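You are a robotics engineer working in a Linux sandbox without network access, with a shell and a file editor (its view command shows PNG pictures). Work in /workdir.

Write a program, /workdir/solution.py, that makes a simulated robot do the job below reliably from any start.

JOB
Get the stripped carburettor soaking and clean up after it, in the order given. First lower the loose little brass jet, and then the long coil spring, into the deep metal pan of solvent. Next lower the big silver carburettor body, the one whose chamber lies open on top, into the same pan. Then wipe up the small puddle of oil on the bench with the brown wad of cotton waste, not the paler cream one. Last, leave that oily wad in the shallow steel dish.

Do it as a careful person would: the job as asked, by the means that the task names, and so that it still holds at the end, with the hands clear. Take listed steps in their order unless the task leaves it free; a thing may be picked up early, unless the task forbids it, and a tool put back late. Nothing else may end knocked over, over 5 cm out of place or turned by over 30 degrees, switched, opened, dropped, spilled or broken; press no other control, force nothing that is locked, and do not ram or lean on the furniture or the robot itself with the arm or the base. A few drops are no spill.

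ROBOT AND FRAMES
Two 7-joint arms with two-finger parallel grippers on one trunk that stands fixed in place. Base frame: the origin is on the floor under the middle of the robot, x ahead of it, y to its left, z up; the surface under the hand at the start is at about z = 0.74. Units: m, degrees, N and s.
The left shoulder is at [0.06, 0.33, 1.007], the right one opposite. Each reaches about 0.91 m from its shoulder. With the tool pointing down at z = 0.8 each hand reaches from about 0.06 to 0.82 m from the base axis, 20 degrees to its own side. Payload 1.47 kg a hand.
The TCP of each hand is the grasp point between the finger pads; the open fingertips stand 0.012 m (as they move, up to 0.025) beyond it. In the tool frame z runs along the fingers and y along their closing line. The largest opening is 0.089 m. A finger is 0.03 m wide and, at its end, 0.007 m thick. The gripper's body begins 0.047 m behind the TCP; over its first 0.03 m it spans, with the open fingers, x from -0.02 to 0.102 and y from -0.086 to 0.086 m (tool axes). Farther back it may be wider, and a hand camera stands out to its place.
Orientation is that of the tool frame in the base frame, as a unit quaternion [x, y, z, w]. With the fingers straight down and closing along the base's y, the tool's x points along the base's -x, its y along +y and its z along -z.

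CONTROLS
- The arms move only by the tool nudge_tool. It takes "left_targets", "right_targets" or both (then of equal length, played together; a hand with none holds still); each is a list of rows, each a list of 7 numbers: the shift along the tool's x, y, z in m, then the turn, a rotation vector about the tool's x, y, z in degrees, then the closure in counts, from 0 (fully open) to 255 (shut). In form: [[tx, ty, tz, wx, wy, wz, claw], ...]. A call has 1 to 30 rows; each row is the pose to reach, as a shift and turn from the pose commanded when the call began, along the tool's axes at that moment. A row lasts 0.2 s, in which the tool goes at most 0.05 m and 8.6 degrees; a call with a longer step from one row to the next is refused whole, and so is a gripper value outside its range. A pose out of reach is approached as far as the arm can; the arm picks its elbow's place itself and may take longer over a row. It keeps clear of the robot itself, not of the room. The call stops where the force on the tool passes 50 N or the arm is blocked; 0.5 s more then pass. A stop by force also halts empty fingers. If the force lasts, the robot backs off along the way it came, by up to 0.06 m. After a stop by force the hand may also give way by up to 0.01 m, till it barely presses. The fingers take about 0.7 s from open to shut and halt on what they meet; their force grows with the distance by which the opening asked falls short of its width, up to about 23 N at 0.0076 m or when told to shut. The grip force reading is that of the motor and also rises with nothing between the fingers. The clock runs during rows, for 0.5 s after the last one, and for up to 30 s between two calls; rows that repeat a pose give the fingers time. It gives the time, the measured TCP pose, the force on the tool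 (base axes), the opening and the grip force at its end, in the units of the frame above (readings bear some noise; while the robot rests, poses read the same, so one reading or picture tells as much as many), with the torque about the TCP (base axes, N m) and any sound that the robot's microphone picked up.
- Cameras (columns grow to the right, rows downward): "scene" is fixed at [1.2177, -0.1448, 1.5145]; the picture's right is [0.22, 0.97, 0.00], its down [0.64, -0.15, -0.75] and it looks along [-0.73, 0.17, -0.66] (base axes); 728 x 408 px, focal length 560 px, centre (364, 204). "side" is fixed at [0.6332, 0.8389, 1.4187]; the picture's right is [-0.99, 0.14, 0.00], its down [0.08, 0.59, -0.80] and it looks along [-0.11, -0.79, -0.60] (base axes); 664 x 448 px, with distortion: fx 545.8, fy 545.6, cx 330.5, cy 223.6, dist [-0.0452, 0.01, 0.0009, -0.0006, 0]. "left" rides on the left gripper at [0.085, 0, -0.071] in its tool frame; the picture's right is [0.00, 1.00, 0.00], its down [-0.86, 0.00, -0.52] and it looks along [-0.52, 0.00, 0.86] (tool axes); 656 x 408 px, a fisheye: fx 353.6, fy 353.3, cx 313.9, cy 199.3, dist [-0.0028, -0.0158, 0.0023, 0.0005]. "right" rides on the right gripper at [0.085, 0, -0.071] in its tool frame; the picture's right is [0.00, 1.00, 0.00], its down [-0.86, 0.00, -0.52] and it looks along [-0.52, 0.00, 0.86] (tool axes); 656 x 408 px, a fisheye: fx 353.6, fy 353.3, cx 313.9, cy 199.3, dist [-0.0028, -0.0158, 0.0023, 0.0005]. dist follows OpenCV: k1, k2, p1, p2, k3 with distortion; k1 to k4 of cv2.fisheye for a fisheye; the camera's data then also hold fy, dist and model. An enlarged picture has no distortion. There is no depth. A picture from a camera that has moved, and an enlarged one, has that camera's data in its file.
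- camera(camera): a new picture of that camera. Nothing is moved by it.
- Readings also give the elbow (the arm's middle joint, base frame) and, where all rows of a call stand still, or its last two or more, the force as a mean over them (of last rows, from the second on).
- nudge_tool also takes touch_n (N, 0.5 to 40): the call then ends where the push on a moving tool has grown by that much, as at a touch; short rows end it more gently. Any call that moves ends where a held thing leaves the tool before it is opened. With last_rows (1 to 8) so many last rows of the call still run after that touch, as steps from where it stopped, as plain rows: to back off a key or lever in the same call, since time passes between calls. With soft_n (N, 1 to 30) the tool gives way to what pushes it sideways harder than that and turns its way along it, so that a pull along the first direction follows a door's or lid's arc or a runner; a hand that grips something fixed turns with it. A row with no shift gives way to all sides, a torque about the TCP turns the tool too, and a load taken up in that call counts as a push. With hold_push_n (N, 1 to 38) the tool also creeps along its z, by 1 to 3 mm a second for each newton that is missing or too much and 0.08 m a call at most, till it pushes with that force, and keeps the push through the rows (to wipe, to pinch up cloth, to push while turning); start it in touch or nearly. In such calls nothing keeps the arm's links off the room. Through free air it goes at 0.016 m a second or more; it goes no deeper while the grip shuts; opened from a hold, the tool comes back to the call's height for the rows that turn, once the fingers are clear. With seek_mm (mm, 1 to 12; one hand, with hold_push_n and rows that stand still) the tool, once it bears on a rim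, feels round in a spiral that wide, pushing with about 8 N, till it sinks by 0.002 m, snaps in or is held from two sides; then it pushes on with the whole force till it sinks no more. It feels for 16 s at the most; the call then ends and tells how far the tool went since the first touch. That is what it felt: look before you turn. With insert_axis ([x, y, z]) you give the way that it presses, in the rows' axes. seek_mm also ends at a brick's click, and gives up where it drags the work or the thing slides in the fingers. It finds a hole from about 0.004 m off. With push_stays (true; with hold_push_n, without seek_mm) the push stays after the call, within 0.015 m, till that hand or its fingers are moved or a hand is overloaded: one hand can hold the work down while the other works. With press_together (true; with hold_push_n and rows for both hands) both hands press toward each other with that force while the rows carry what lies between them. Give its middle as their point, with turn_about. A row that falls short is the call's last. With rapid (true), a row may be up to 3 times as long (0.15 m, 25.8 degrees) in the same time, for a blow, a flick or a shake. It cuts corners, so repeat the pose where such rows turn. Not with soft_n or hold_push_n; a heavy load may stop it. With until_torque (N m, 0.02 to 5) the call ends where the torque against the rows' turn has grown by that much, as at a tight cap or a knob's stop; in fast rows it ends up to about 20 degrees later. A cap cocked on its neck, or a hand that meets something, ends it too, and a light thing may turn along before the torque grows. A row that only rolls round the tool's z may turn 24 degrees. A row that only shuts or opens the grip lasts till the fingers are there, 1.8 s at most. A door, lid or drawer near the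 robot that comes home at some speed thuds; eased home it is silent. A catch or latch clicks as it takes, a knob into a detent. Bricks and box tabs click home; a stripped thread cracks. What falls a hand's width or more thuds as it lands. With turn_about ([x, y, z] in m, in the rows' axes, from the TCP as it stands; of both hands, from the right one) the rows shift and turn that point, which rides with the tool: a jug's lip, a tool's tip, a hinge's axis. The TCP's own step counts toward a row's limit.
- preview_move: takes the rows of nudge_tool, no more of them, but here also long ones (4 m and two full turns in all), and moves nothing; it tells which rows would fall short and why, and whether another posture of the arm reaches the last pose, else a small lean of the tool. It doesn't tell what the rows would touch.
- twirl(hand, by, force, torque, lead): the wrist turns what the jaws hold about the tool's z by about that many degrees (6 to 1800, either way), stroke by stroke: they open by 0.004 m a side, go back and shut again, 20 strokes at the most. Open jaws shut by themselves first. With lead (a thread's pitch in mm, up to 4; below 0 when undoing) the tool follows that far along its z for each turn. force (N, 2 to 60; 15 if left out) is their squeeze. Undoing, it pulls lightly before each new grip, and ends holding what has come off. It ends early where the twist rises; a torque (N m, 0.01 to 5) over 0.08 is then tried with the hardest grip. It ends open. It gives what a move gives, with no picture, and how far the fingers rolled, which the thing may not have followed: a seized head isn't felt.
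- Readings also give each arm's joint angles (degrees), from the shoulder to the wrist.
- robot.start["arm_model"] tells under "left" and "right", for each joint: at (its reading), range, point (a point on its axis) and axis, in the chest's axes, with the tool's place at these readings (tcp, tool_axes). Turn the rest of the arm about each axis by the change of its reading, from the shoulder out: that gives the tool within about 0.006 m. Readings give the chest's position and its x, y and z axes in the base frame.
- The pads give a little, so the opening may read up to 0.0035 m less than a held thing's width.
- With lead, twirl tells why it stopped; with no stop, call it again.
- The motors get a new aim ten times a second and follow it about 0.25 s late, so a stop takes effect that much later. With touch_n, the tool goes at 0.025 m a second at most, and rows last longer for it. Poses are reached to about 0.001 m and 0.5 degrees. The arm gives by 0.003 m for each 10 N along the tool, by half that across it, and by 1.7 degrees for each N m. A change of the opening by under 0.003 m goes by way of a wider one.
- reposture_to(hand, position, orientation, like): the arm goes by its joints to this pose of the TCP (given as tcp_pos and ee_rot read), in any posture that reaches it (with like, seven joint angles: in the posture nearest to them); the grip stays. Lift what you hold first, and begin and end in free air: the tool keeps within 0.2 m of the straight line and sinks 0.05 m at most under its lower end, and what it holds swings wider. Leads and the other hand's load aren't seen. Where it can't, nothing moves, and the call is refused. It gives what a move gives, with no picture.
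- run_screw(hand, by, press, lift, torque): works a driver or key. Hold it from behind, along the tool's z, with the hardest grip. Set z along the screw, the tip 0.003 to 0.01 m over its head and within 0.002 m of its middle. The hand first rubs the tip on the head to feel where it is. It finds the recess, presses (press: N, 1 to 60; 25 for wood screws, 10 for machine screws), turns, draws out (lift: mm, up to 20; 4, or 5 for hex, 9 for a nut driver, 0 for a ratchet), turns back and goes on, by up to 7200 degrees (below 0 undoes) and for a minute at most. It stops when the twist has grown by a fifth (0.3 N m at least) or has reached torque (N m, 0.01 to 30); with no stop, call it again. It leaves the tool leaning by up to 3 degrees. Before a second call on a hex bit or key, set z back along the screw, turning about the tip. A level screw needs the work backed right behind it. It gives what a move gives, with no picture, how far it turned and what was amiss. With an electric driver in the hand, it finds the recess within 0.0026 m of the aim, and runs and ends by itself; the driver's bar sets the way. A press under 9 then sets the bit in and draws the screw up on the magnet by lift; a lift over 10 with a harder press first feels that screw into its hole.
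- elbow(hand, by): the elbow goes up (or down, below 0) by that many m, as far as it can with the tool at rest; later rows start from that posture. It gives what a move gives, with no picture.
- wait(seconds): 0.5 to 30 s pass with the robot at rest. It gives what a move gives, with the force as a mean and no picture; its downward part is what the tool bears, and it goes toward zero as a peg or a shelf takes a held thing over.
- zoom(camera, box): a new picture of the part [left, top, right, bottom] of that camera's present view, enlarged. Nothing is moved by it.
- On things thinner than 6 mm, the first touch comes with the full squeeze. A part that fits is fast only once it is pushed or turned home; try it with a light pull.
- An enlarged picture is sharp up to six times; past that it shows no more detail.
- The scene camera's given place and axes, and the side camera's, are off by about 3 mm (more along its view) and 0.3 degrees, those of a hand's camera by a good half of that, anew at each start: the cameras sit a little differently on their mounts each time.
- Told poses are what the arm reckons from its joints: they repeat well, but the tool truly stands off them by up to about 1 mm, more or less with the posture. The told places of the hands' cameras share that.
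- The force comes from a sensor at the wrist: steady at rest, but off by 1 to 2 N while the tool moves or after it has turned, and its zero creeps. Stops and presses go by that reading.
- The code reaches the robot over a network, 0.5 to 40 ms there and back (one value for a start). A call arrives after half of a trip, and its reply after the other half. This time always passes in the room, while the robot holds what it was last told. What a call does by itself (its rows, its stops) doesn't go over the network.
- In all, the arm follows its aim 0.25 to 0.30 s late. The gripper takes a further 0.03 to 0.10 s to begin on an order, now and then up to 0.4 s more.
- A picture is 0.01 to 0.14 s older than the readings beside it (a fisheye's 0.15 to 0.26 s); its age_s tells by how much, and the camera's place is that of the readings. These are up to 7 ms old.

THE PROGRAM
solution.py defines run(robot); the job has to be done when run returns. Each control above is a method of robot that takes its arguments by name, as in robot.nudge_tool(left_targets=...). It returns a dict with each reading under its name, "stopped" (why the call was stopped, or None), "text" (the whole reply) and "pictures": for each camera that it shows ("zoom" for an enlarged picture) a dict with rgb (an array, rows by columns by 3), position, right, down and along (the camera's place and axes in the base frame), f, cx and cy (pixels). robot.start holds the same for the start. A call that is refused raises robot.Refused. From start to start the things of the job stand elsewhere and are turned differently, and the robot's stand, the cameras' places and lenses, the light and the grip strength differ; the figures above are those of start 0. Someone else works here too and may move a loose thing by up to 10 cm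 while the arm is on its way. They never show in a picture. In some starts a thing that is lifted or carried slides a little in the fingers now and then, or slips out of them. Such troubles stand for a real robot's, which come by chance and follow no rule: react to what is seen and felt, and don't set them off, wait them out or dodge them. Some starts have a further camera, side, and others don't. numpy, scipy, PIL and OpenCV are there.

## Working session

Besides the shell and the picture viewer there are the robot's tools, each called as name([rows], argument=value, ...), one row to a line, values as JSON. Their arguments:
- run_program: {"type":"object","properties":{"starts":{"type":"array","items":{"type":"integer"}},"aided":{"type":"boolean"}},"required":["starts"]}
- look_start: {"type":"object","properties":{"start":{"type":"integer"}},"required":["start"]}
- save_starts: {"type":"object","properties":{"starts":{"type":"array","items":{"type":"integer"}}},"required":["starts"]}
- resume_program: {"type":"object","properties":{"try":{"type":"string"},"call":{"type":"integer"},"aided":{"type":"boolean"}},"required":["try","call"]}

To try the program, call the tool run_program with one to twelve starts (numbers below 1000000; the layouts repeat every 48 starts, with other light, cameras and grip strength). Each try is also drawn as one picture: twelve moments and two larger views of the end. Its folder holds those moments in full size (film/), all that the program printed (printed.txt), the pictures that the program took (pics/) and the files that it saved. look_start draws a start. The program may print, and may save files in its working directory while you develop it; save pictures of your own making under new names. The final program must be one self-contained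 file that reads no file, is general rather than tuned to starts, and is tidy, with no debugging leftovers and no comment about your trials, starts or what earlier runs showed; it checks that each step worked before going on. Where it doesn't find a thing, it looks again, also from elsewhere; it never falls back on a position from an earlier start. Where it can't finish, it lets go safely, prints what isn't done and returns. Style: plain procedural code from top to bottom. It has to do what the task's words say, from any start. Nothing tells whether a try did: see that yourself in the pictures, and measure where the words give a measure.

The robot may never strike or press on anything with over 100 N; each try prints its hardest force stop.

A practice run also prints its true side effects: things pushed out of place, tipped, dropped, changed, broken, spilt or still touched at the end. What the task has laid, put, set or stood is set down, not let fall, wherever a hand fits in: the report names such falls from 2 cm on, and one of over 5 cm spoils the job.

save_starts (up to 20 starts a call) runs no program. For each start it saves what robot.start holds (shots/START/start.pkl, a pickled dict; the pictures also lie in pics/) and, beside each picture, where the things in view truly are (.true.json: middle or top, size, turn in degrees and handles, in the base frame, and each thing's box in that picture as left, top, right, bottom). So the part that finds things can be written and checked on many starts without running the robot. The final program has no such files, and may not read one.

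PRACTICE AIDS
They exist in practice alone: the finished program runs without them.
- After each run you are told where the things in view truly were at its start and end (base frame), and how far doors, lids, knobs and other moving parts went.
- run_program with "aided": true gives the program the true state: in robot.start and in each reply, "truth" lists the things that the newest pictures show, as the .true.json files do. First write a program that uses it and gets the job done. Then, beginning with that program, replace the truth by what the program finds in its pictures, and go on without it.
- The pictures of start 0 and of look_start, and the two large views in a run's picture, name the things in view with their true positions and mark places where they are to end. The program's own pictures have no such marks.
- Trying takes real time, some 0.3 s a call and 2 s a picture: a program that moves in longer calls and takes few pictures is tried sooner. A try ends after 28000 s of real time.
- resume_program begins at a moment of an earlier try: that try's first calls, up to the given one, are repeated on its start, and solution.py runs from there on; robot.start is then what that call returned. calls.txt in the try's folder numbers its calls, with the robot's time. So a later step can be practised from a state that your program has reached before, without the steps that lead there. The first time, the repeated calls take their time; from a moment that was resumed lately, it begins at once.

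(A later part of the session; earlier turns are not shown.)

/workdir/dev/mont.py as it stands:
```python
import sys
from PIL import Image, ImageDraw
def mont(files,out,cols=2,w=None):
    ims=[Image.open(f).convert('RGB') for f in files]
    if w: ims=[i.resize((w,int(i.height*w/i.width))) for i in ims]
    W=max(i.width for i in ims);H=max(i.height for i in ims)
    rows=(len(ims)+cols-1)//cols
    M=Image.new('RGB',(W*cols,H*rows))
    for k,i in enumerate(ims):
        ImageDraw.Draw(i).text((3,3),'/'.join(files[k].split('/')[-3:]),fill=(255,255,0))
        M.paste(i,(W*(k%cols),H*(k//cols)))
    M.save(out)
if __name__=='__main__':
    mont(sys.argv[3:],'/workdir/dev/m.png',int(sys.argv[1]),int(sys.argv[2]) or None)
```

View /workdir/dev/m.png

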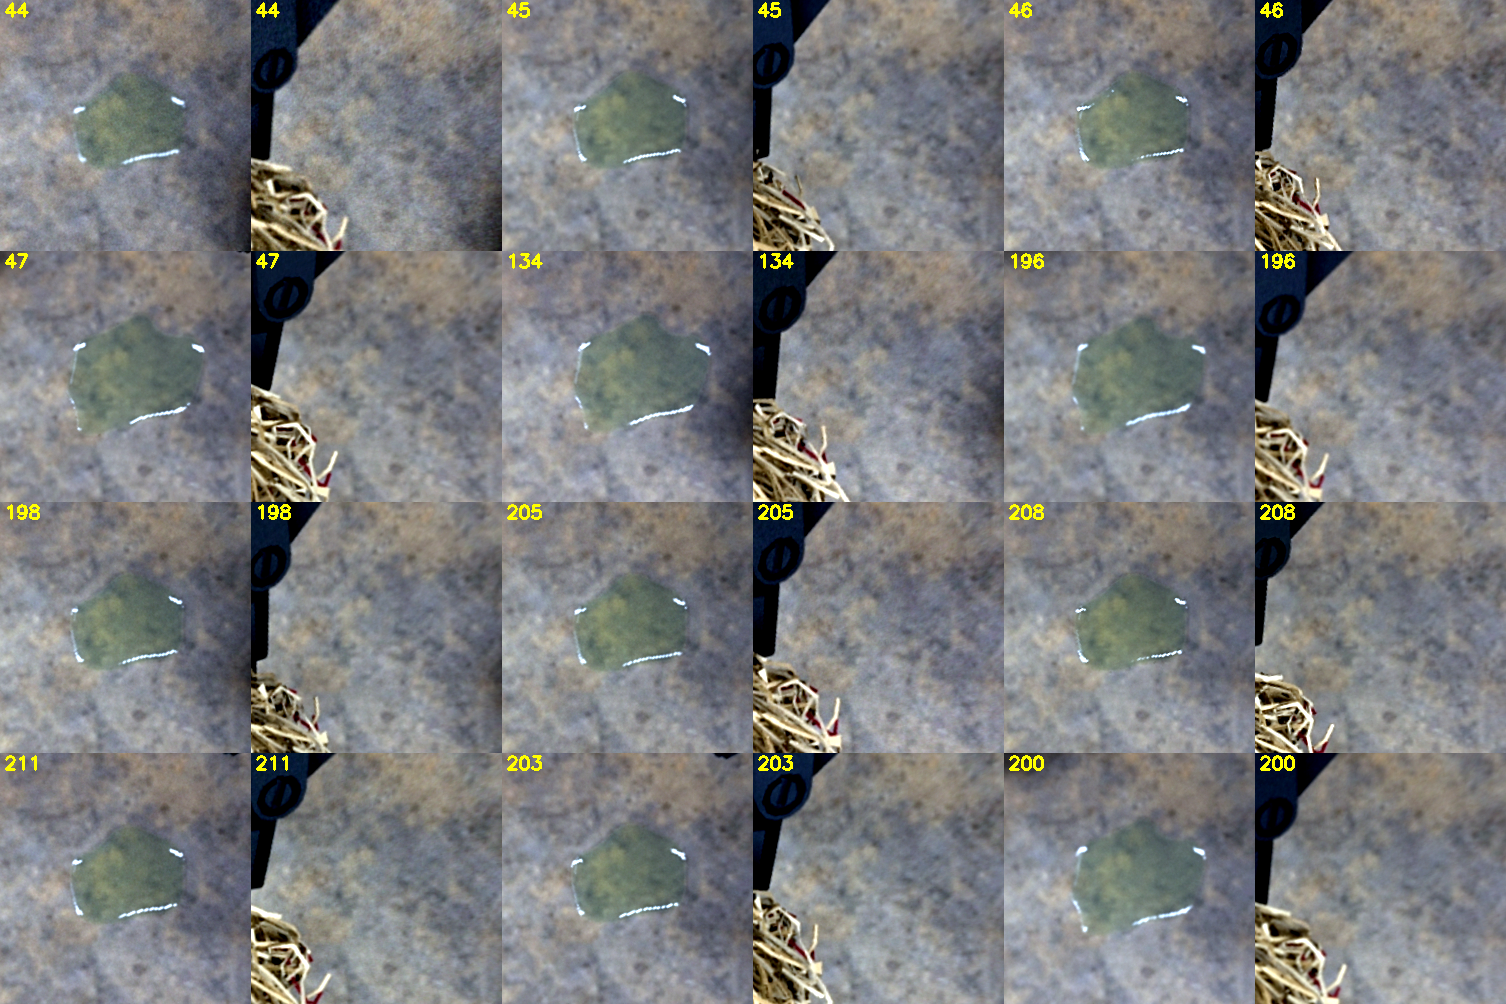

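View /workdir/dev/m_pan.png

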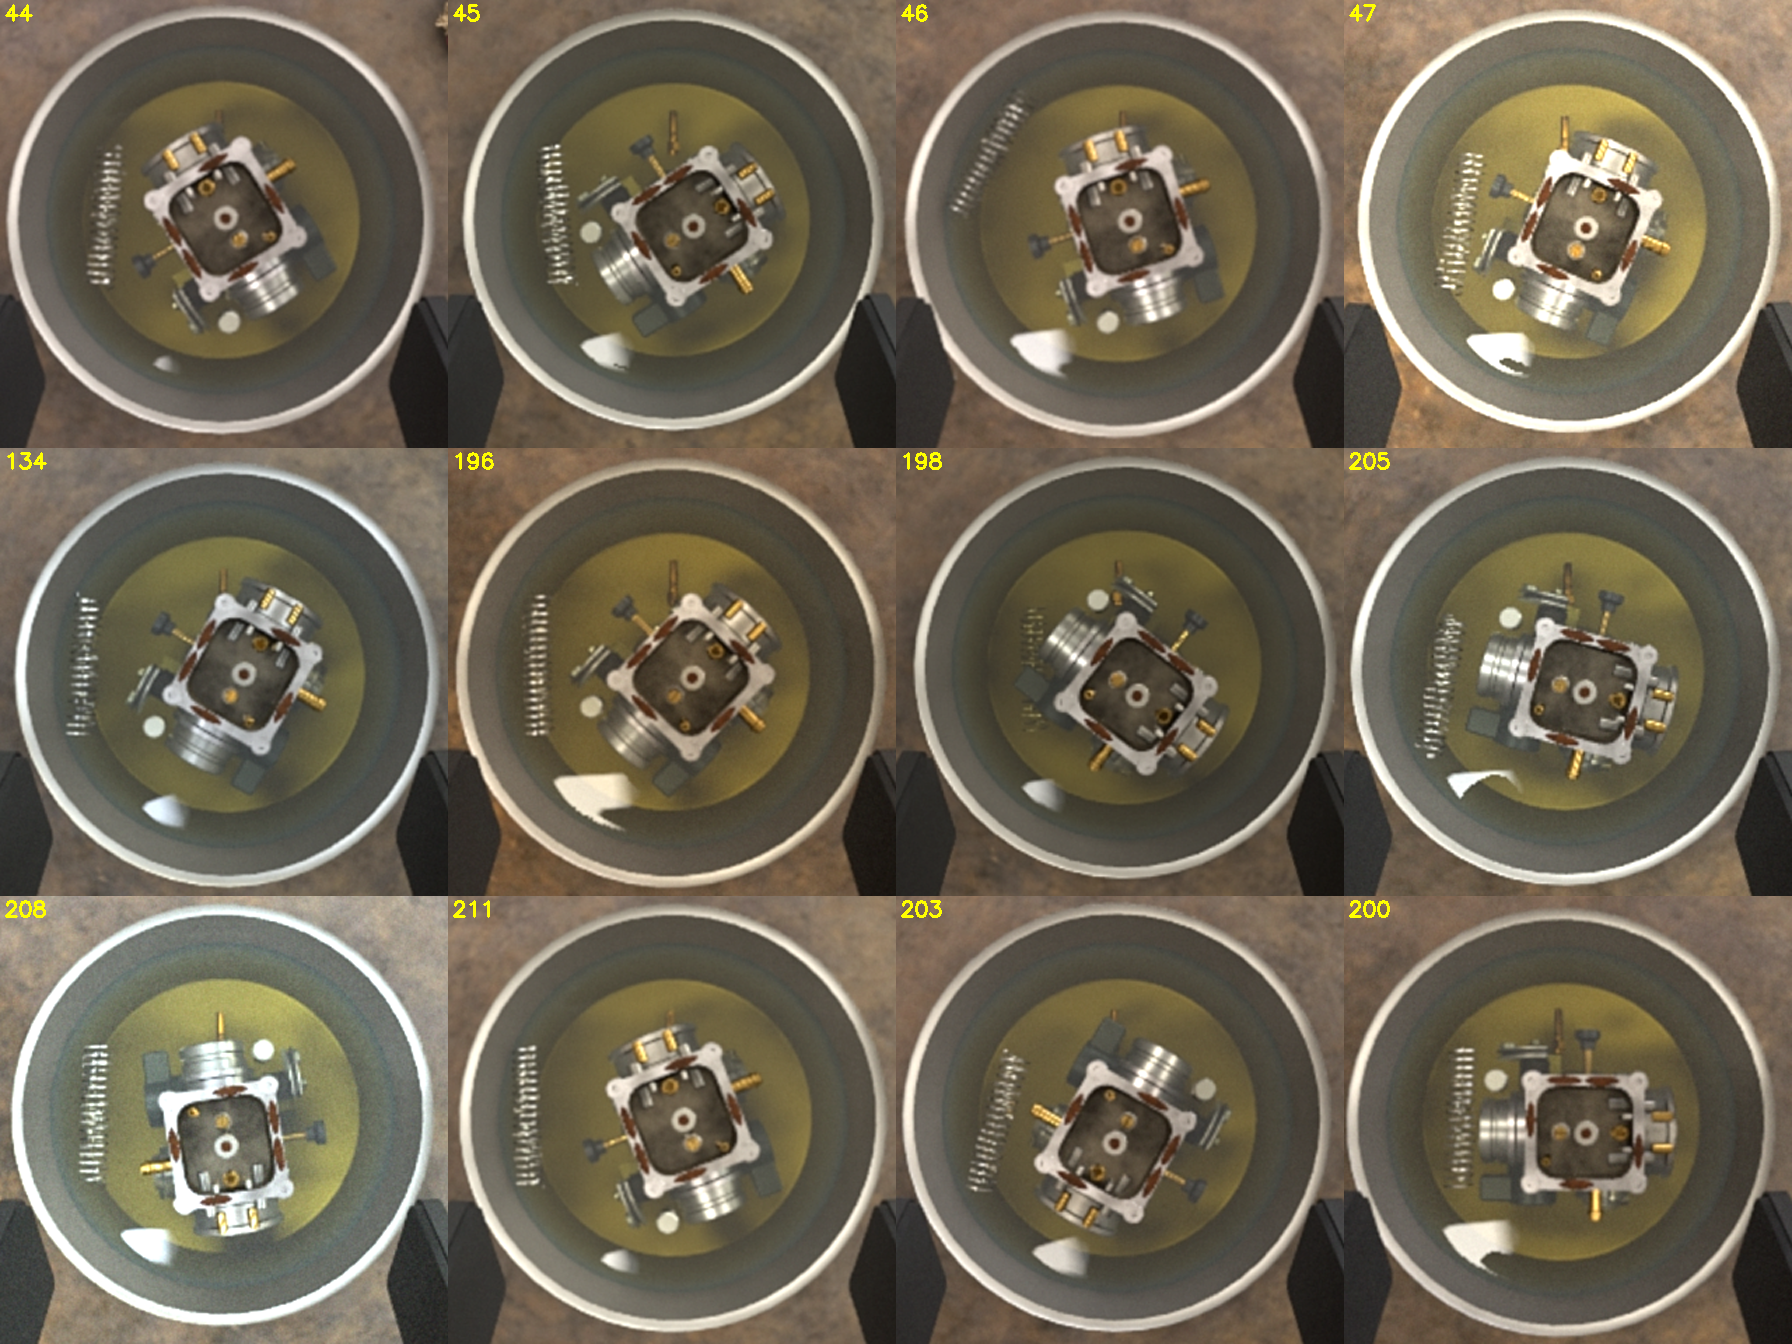

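```bash
cd /workdir && python3 dev/mont.py 6 300 runs/044_start47/pics/{034,038,043,045,049,061}_left.png runs/044_start211/pics/{034,038,043,045,049,061}_left.png $(for s in 44 45 46 47 134 196 198 205 208 211 203 200; do ls runs/044_start$s/pics/*_right.png | tail -1; done); cmp solution.py runs/044_start44/solution.py && echo "solution.py is the tested file"; grep -n "^import\|^from" solution.py; grep -n -i "trial\|start [0-9]\|debug\|open(" solution.py
```

```text
solution.py is the tested file
5:import itertools
7:import cv2
8:import numpy as np
9:from scipy import ndimage, signal, spatial
10:from scipy.spatial.transform import Rotation as Rot
```

View /workdir/dev/m.png

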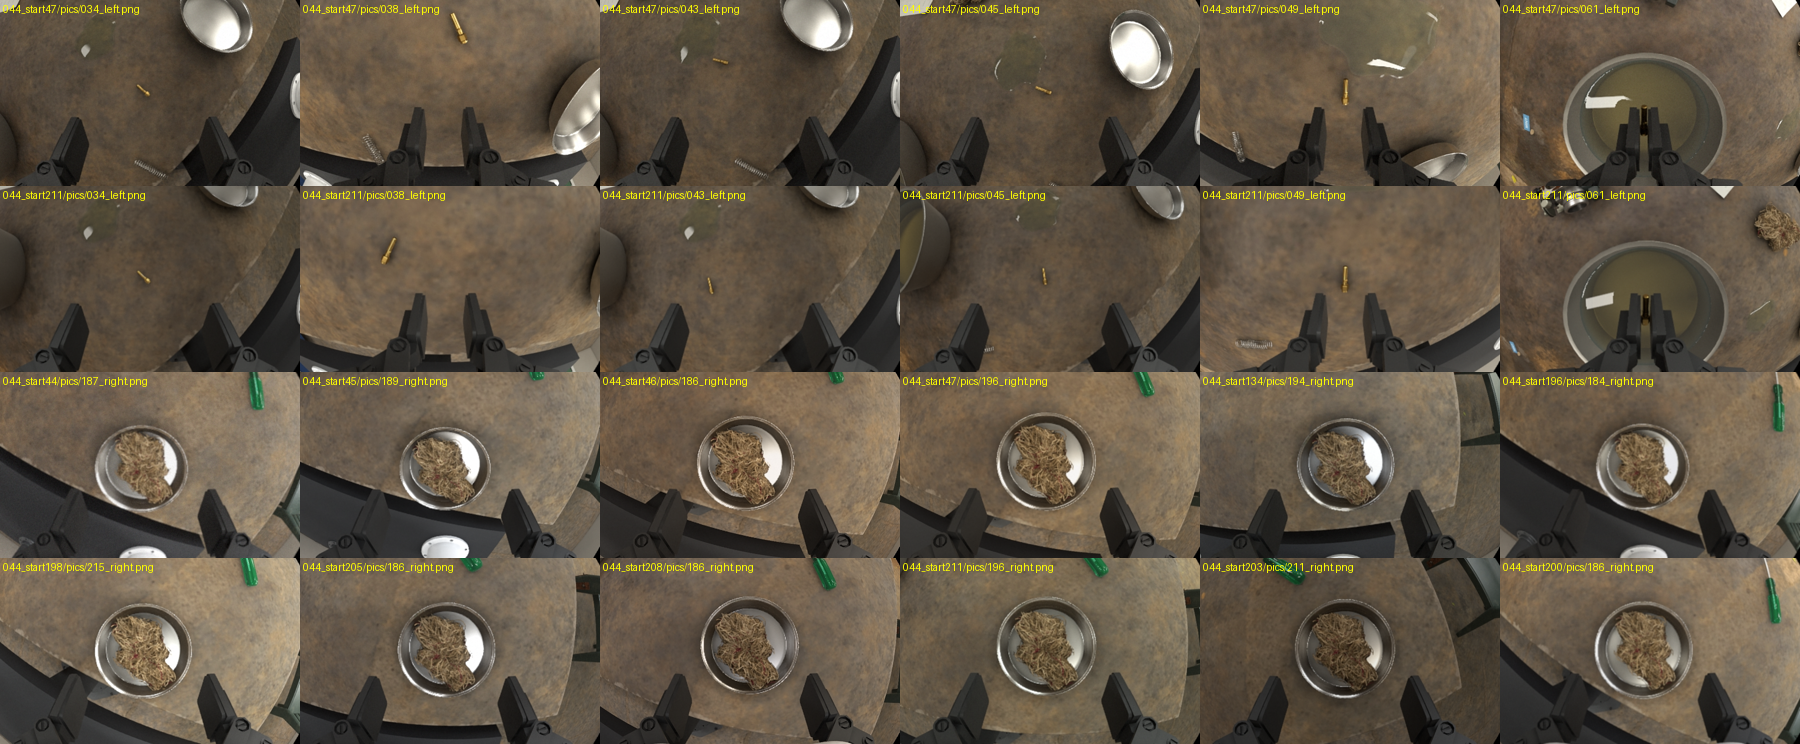

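```bash
cd /workdir && python3 dev/mont.py 5 340 runs/042_start40/pics/{034,038,050,052,056}_left.png runs/042_start38/pics/{063,067,072,074,078}_left.png runs/042_start43/pics/{062,066,070,074,085}_left.png runs/042_start34/pics/{060,063,065,069,080}_left.png; sed -n 30,41p runs/042_start40/calls.txt; cmp solution.py dev/final_v44.py && echo final
```

```text
30 56.4 s camera
31 61.9 s nudge_tool
32 62.8 s nudge_tool
33 64.2 s nudge_tool
34 65.5 s nudge_tool
35 67.2 s nudge_tool
36 69.0 s nudge_tool
37 70.1 s nudge_tool
38 72.4 s nudge_tool
39 72.4 s camera
40 74.0 s nudge_tool
41 74.0 s camera
final
```

View /workdir/dev/m.png

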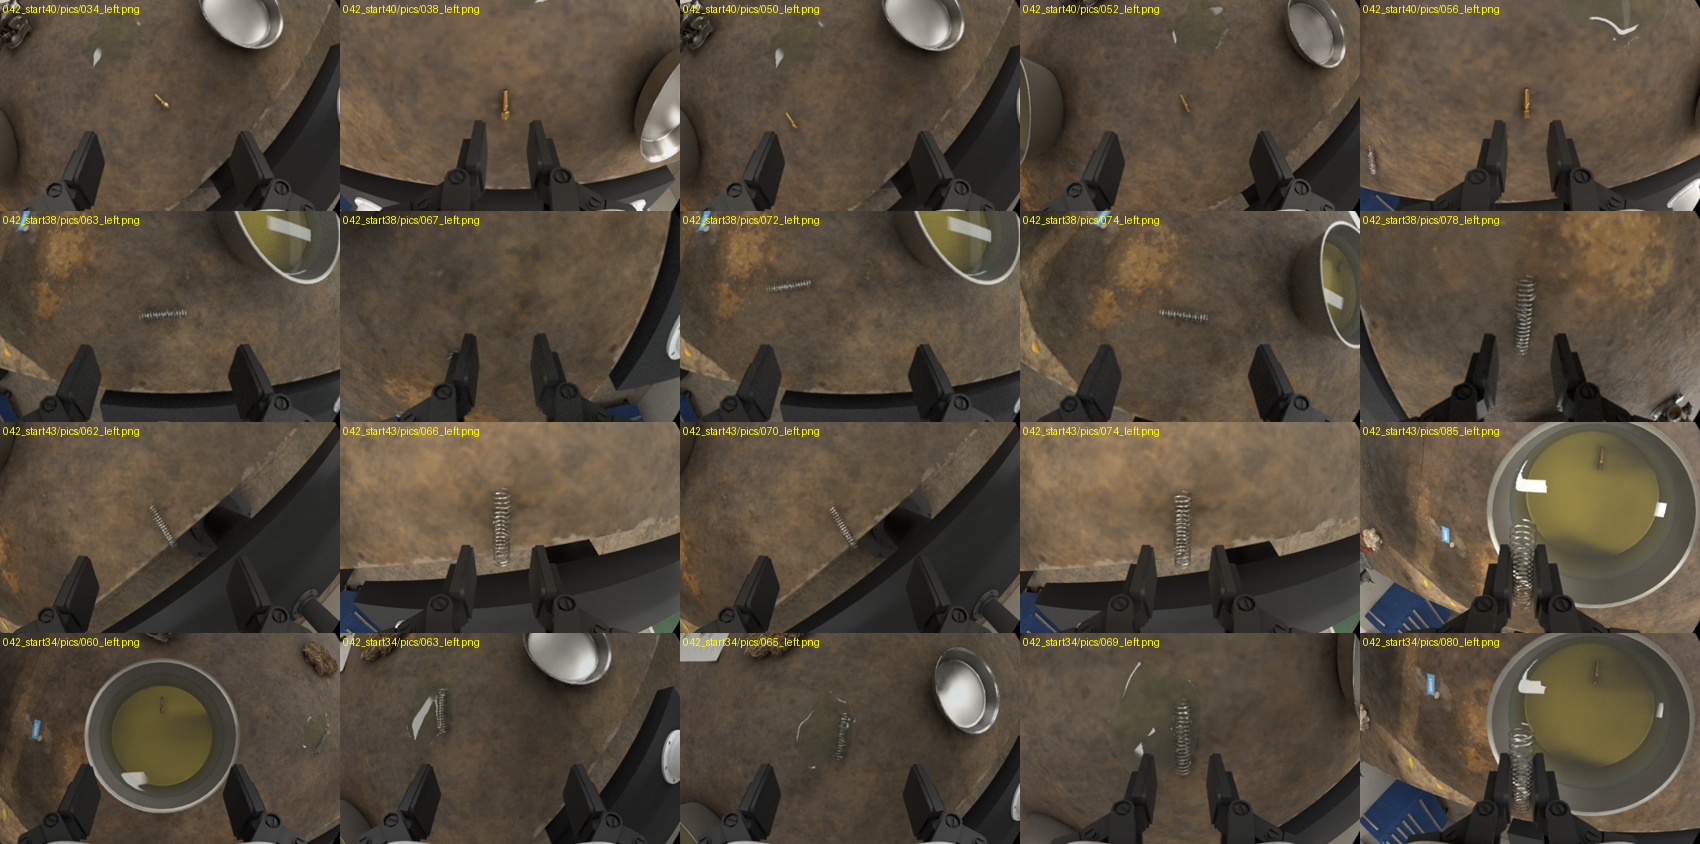

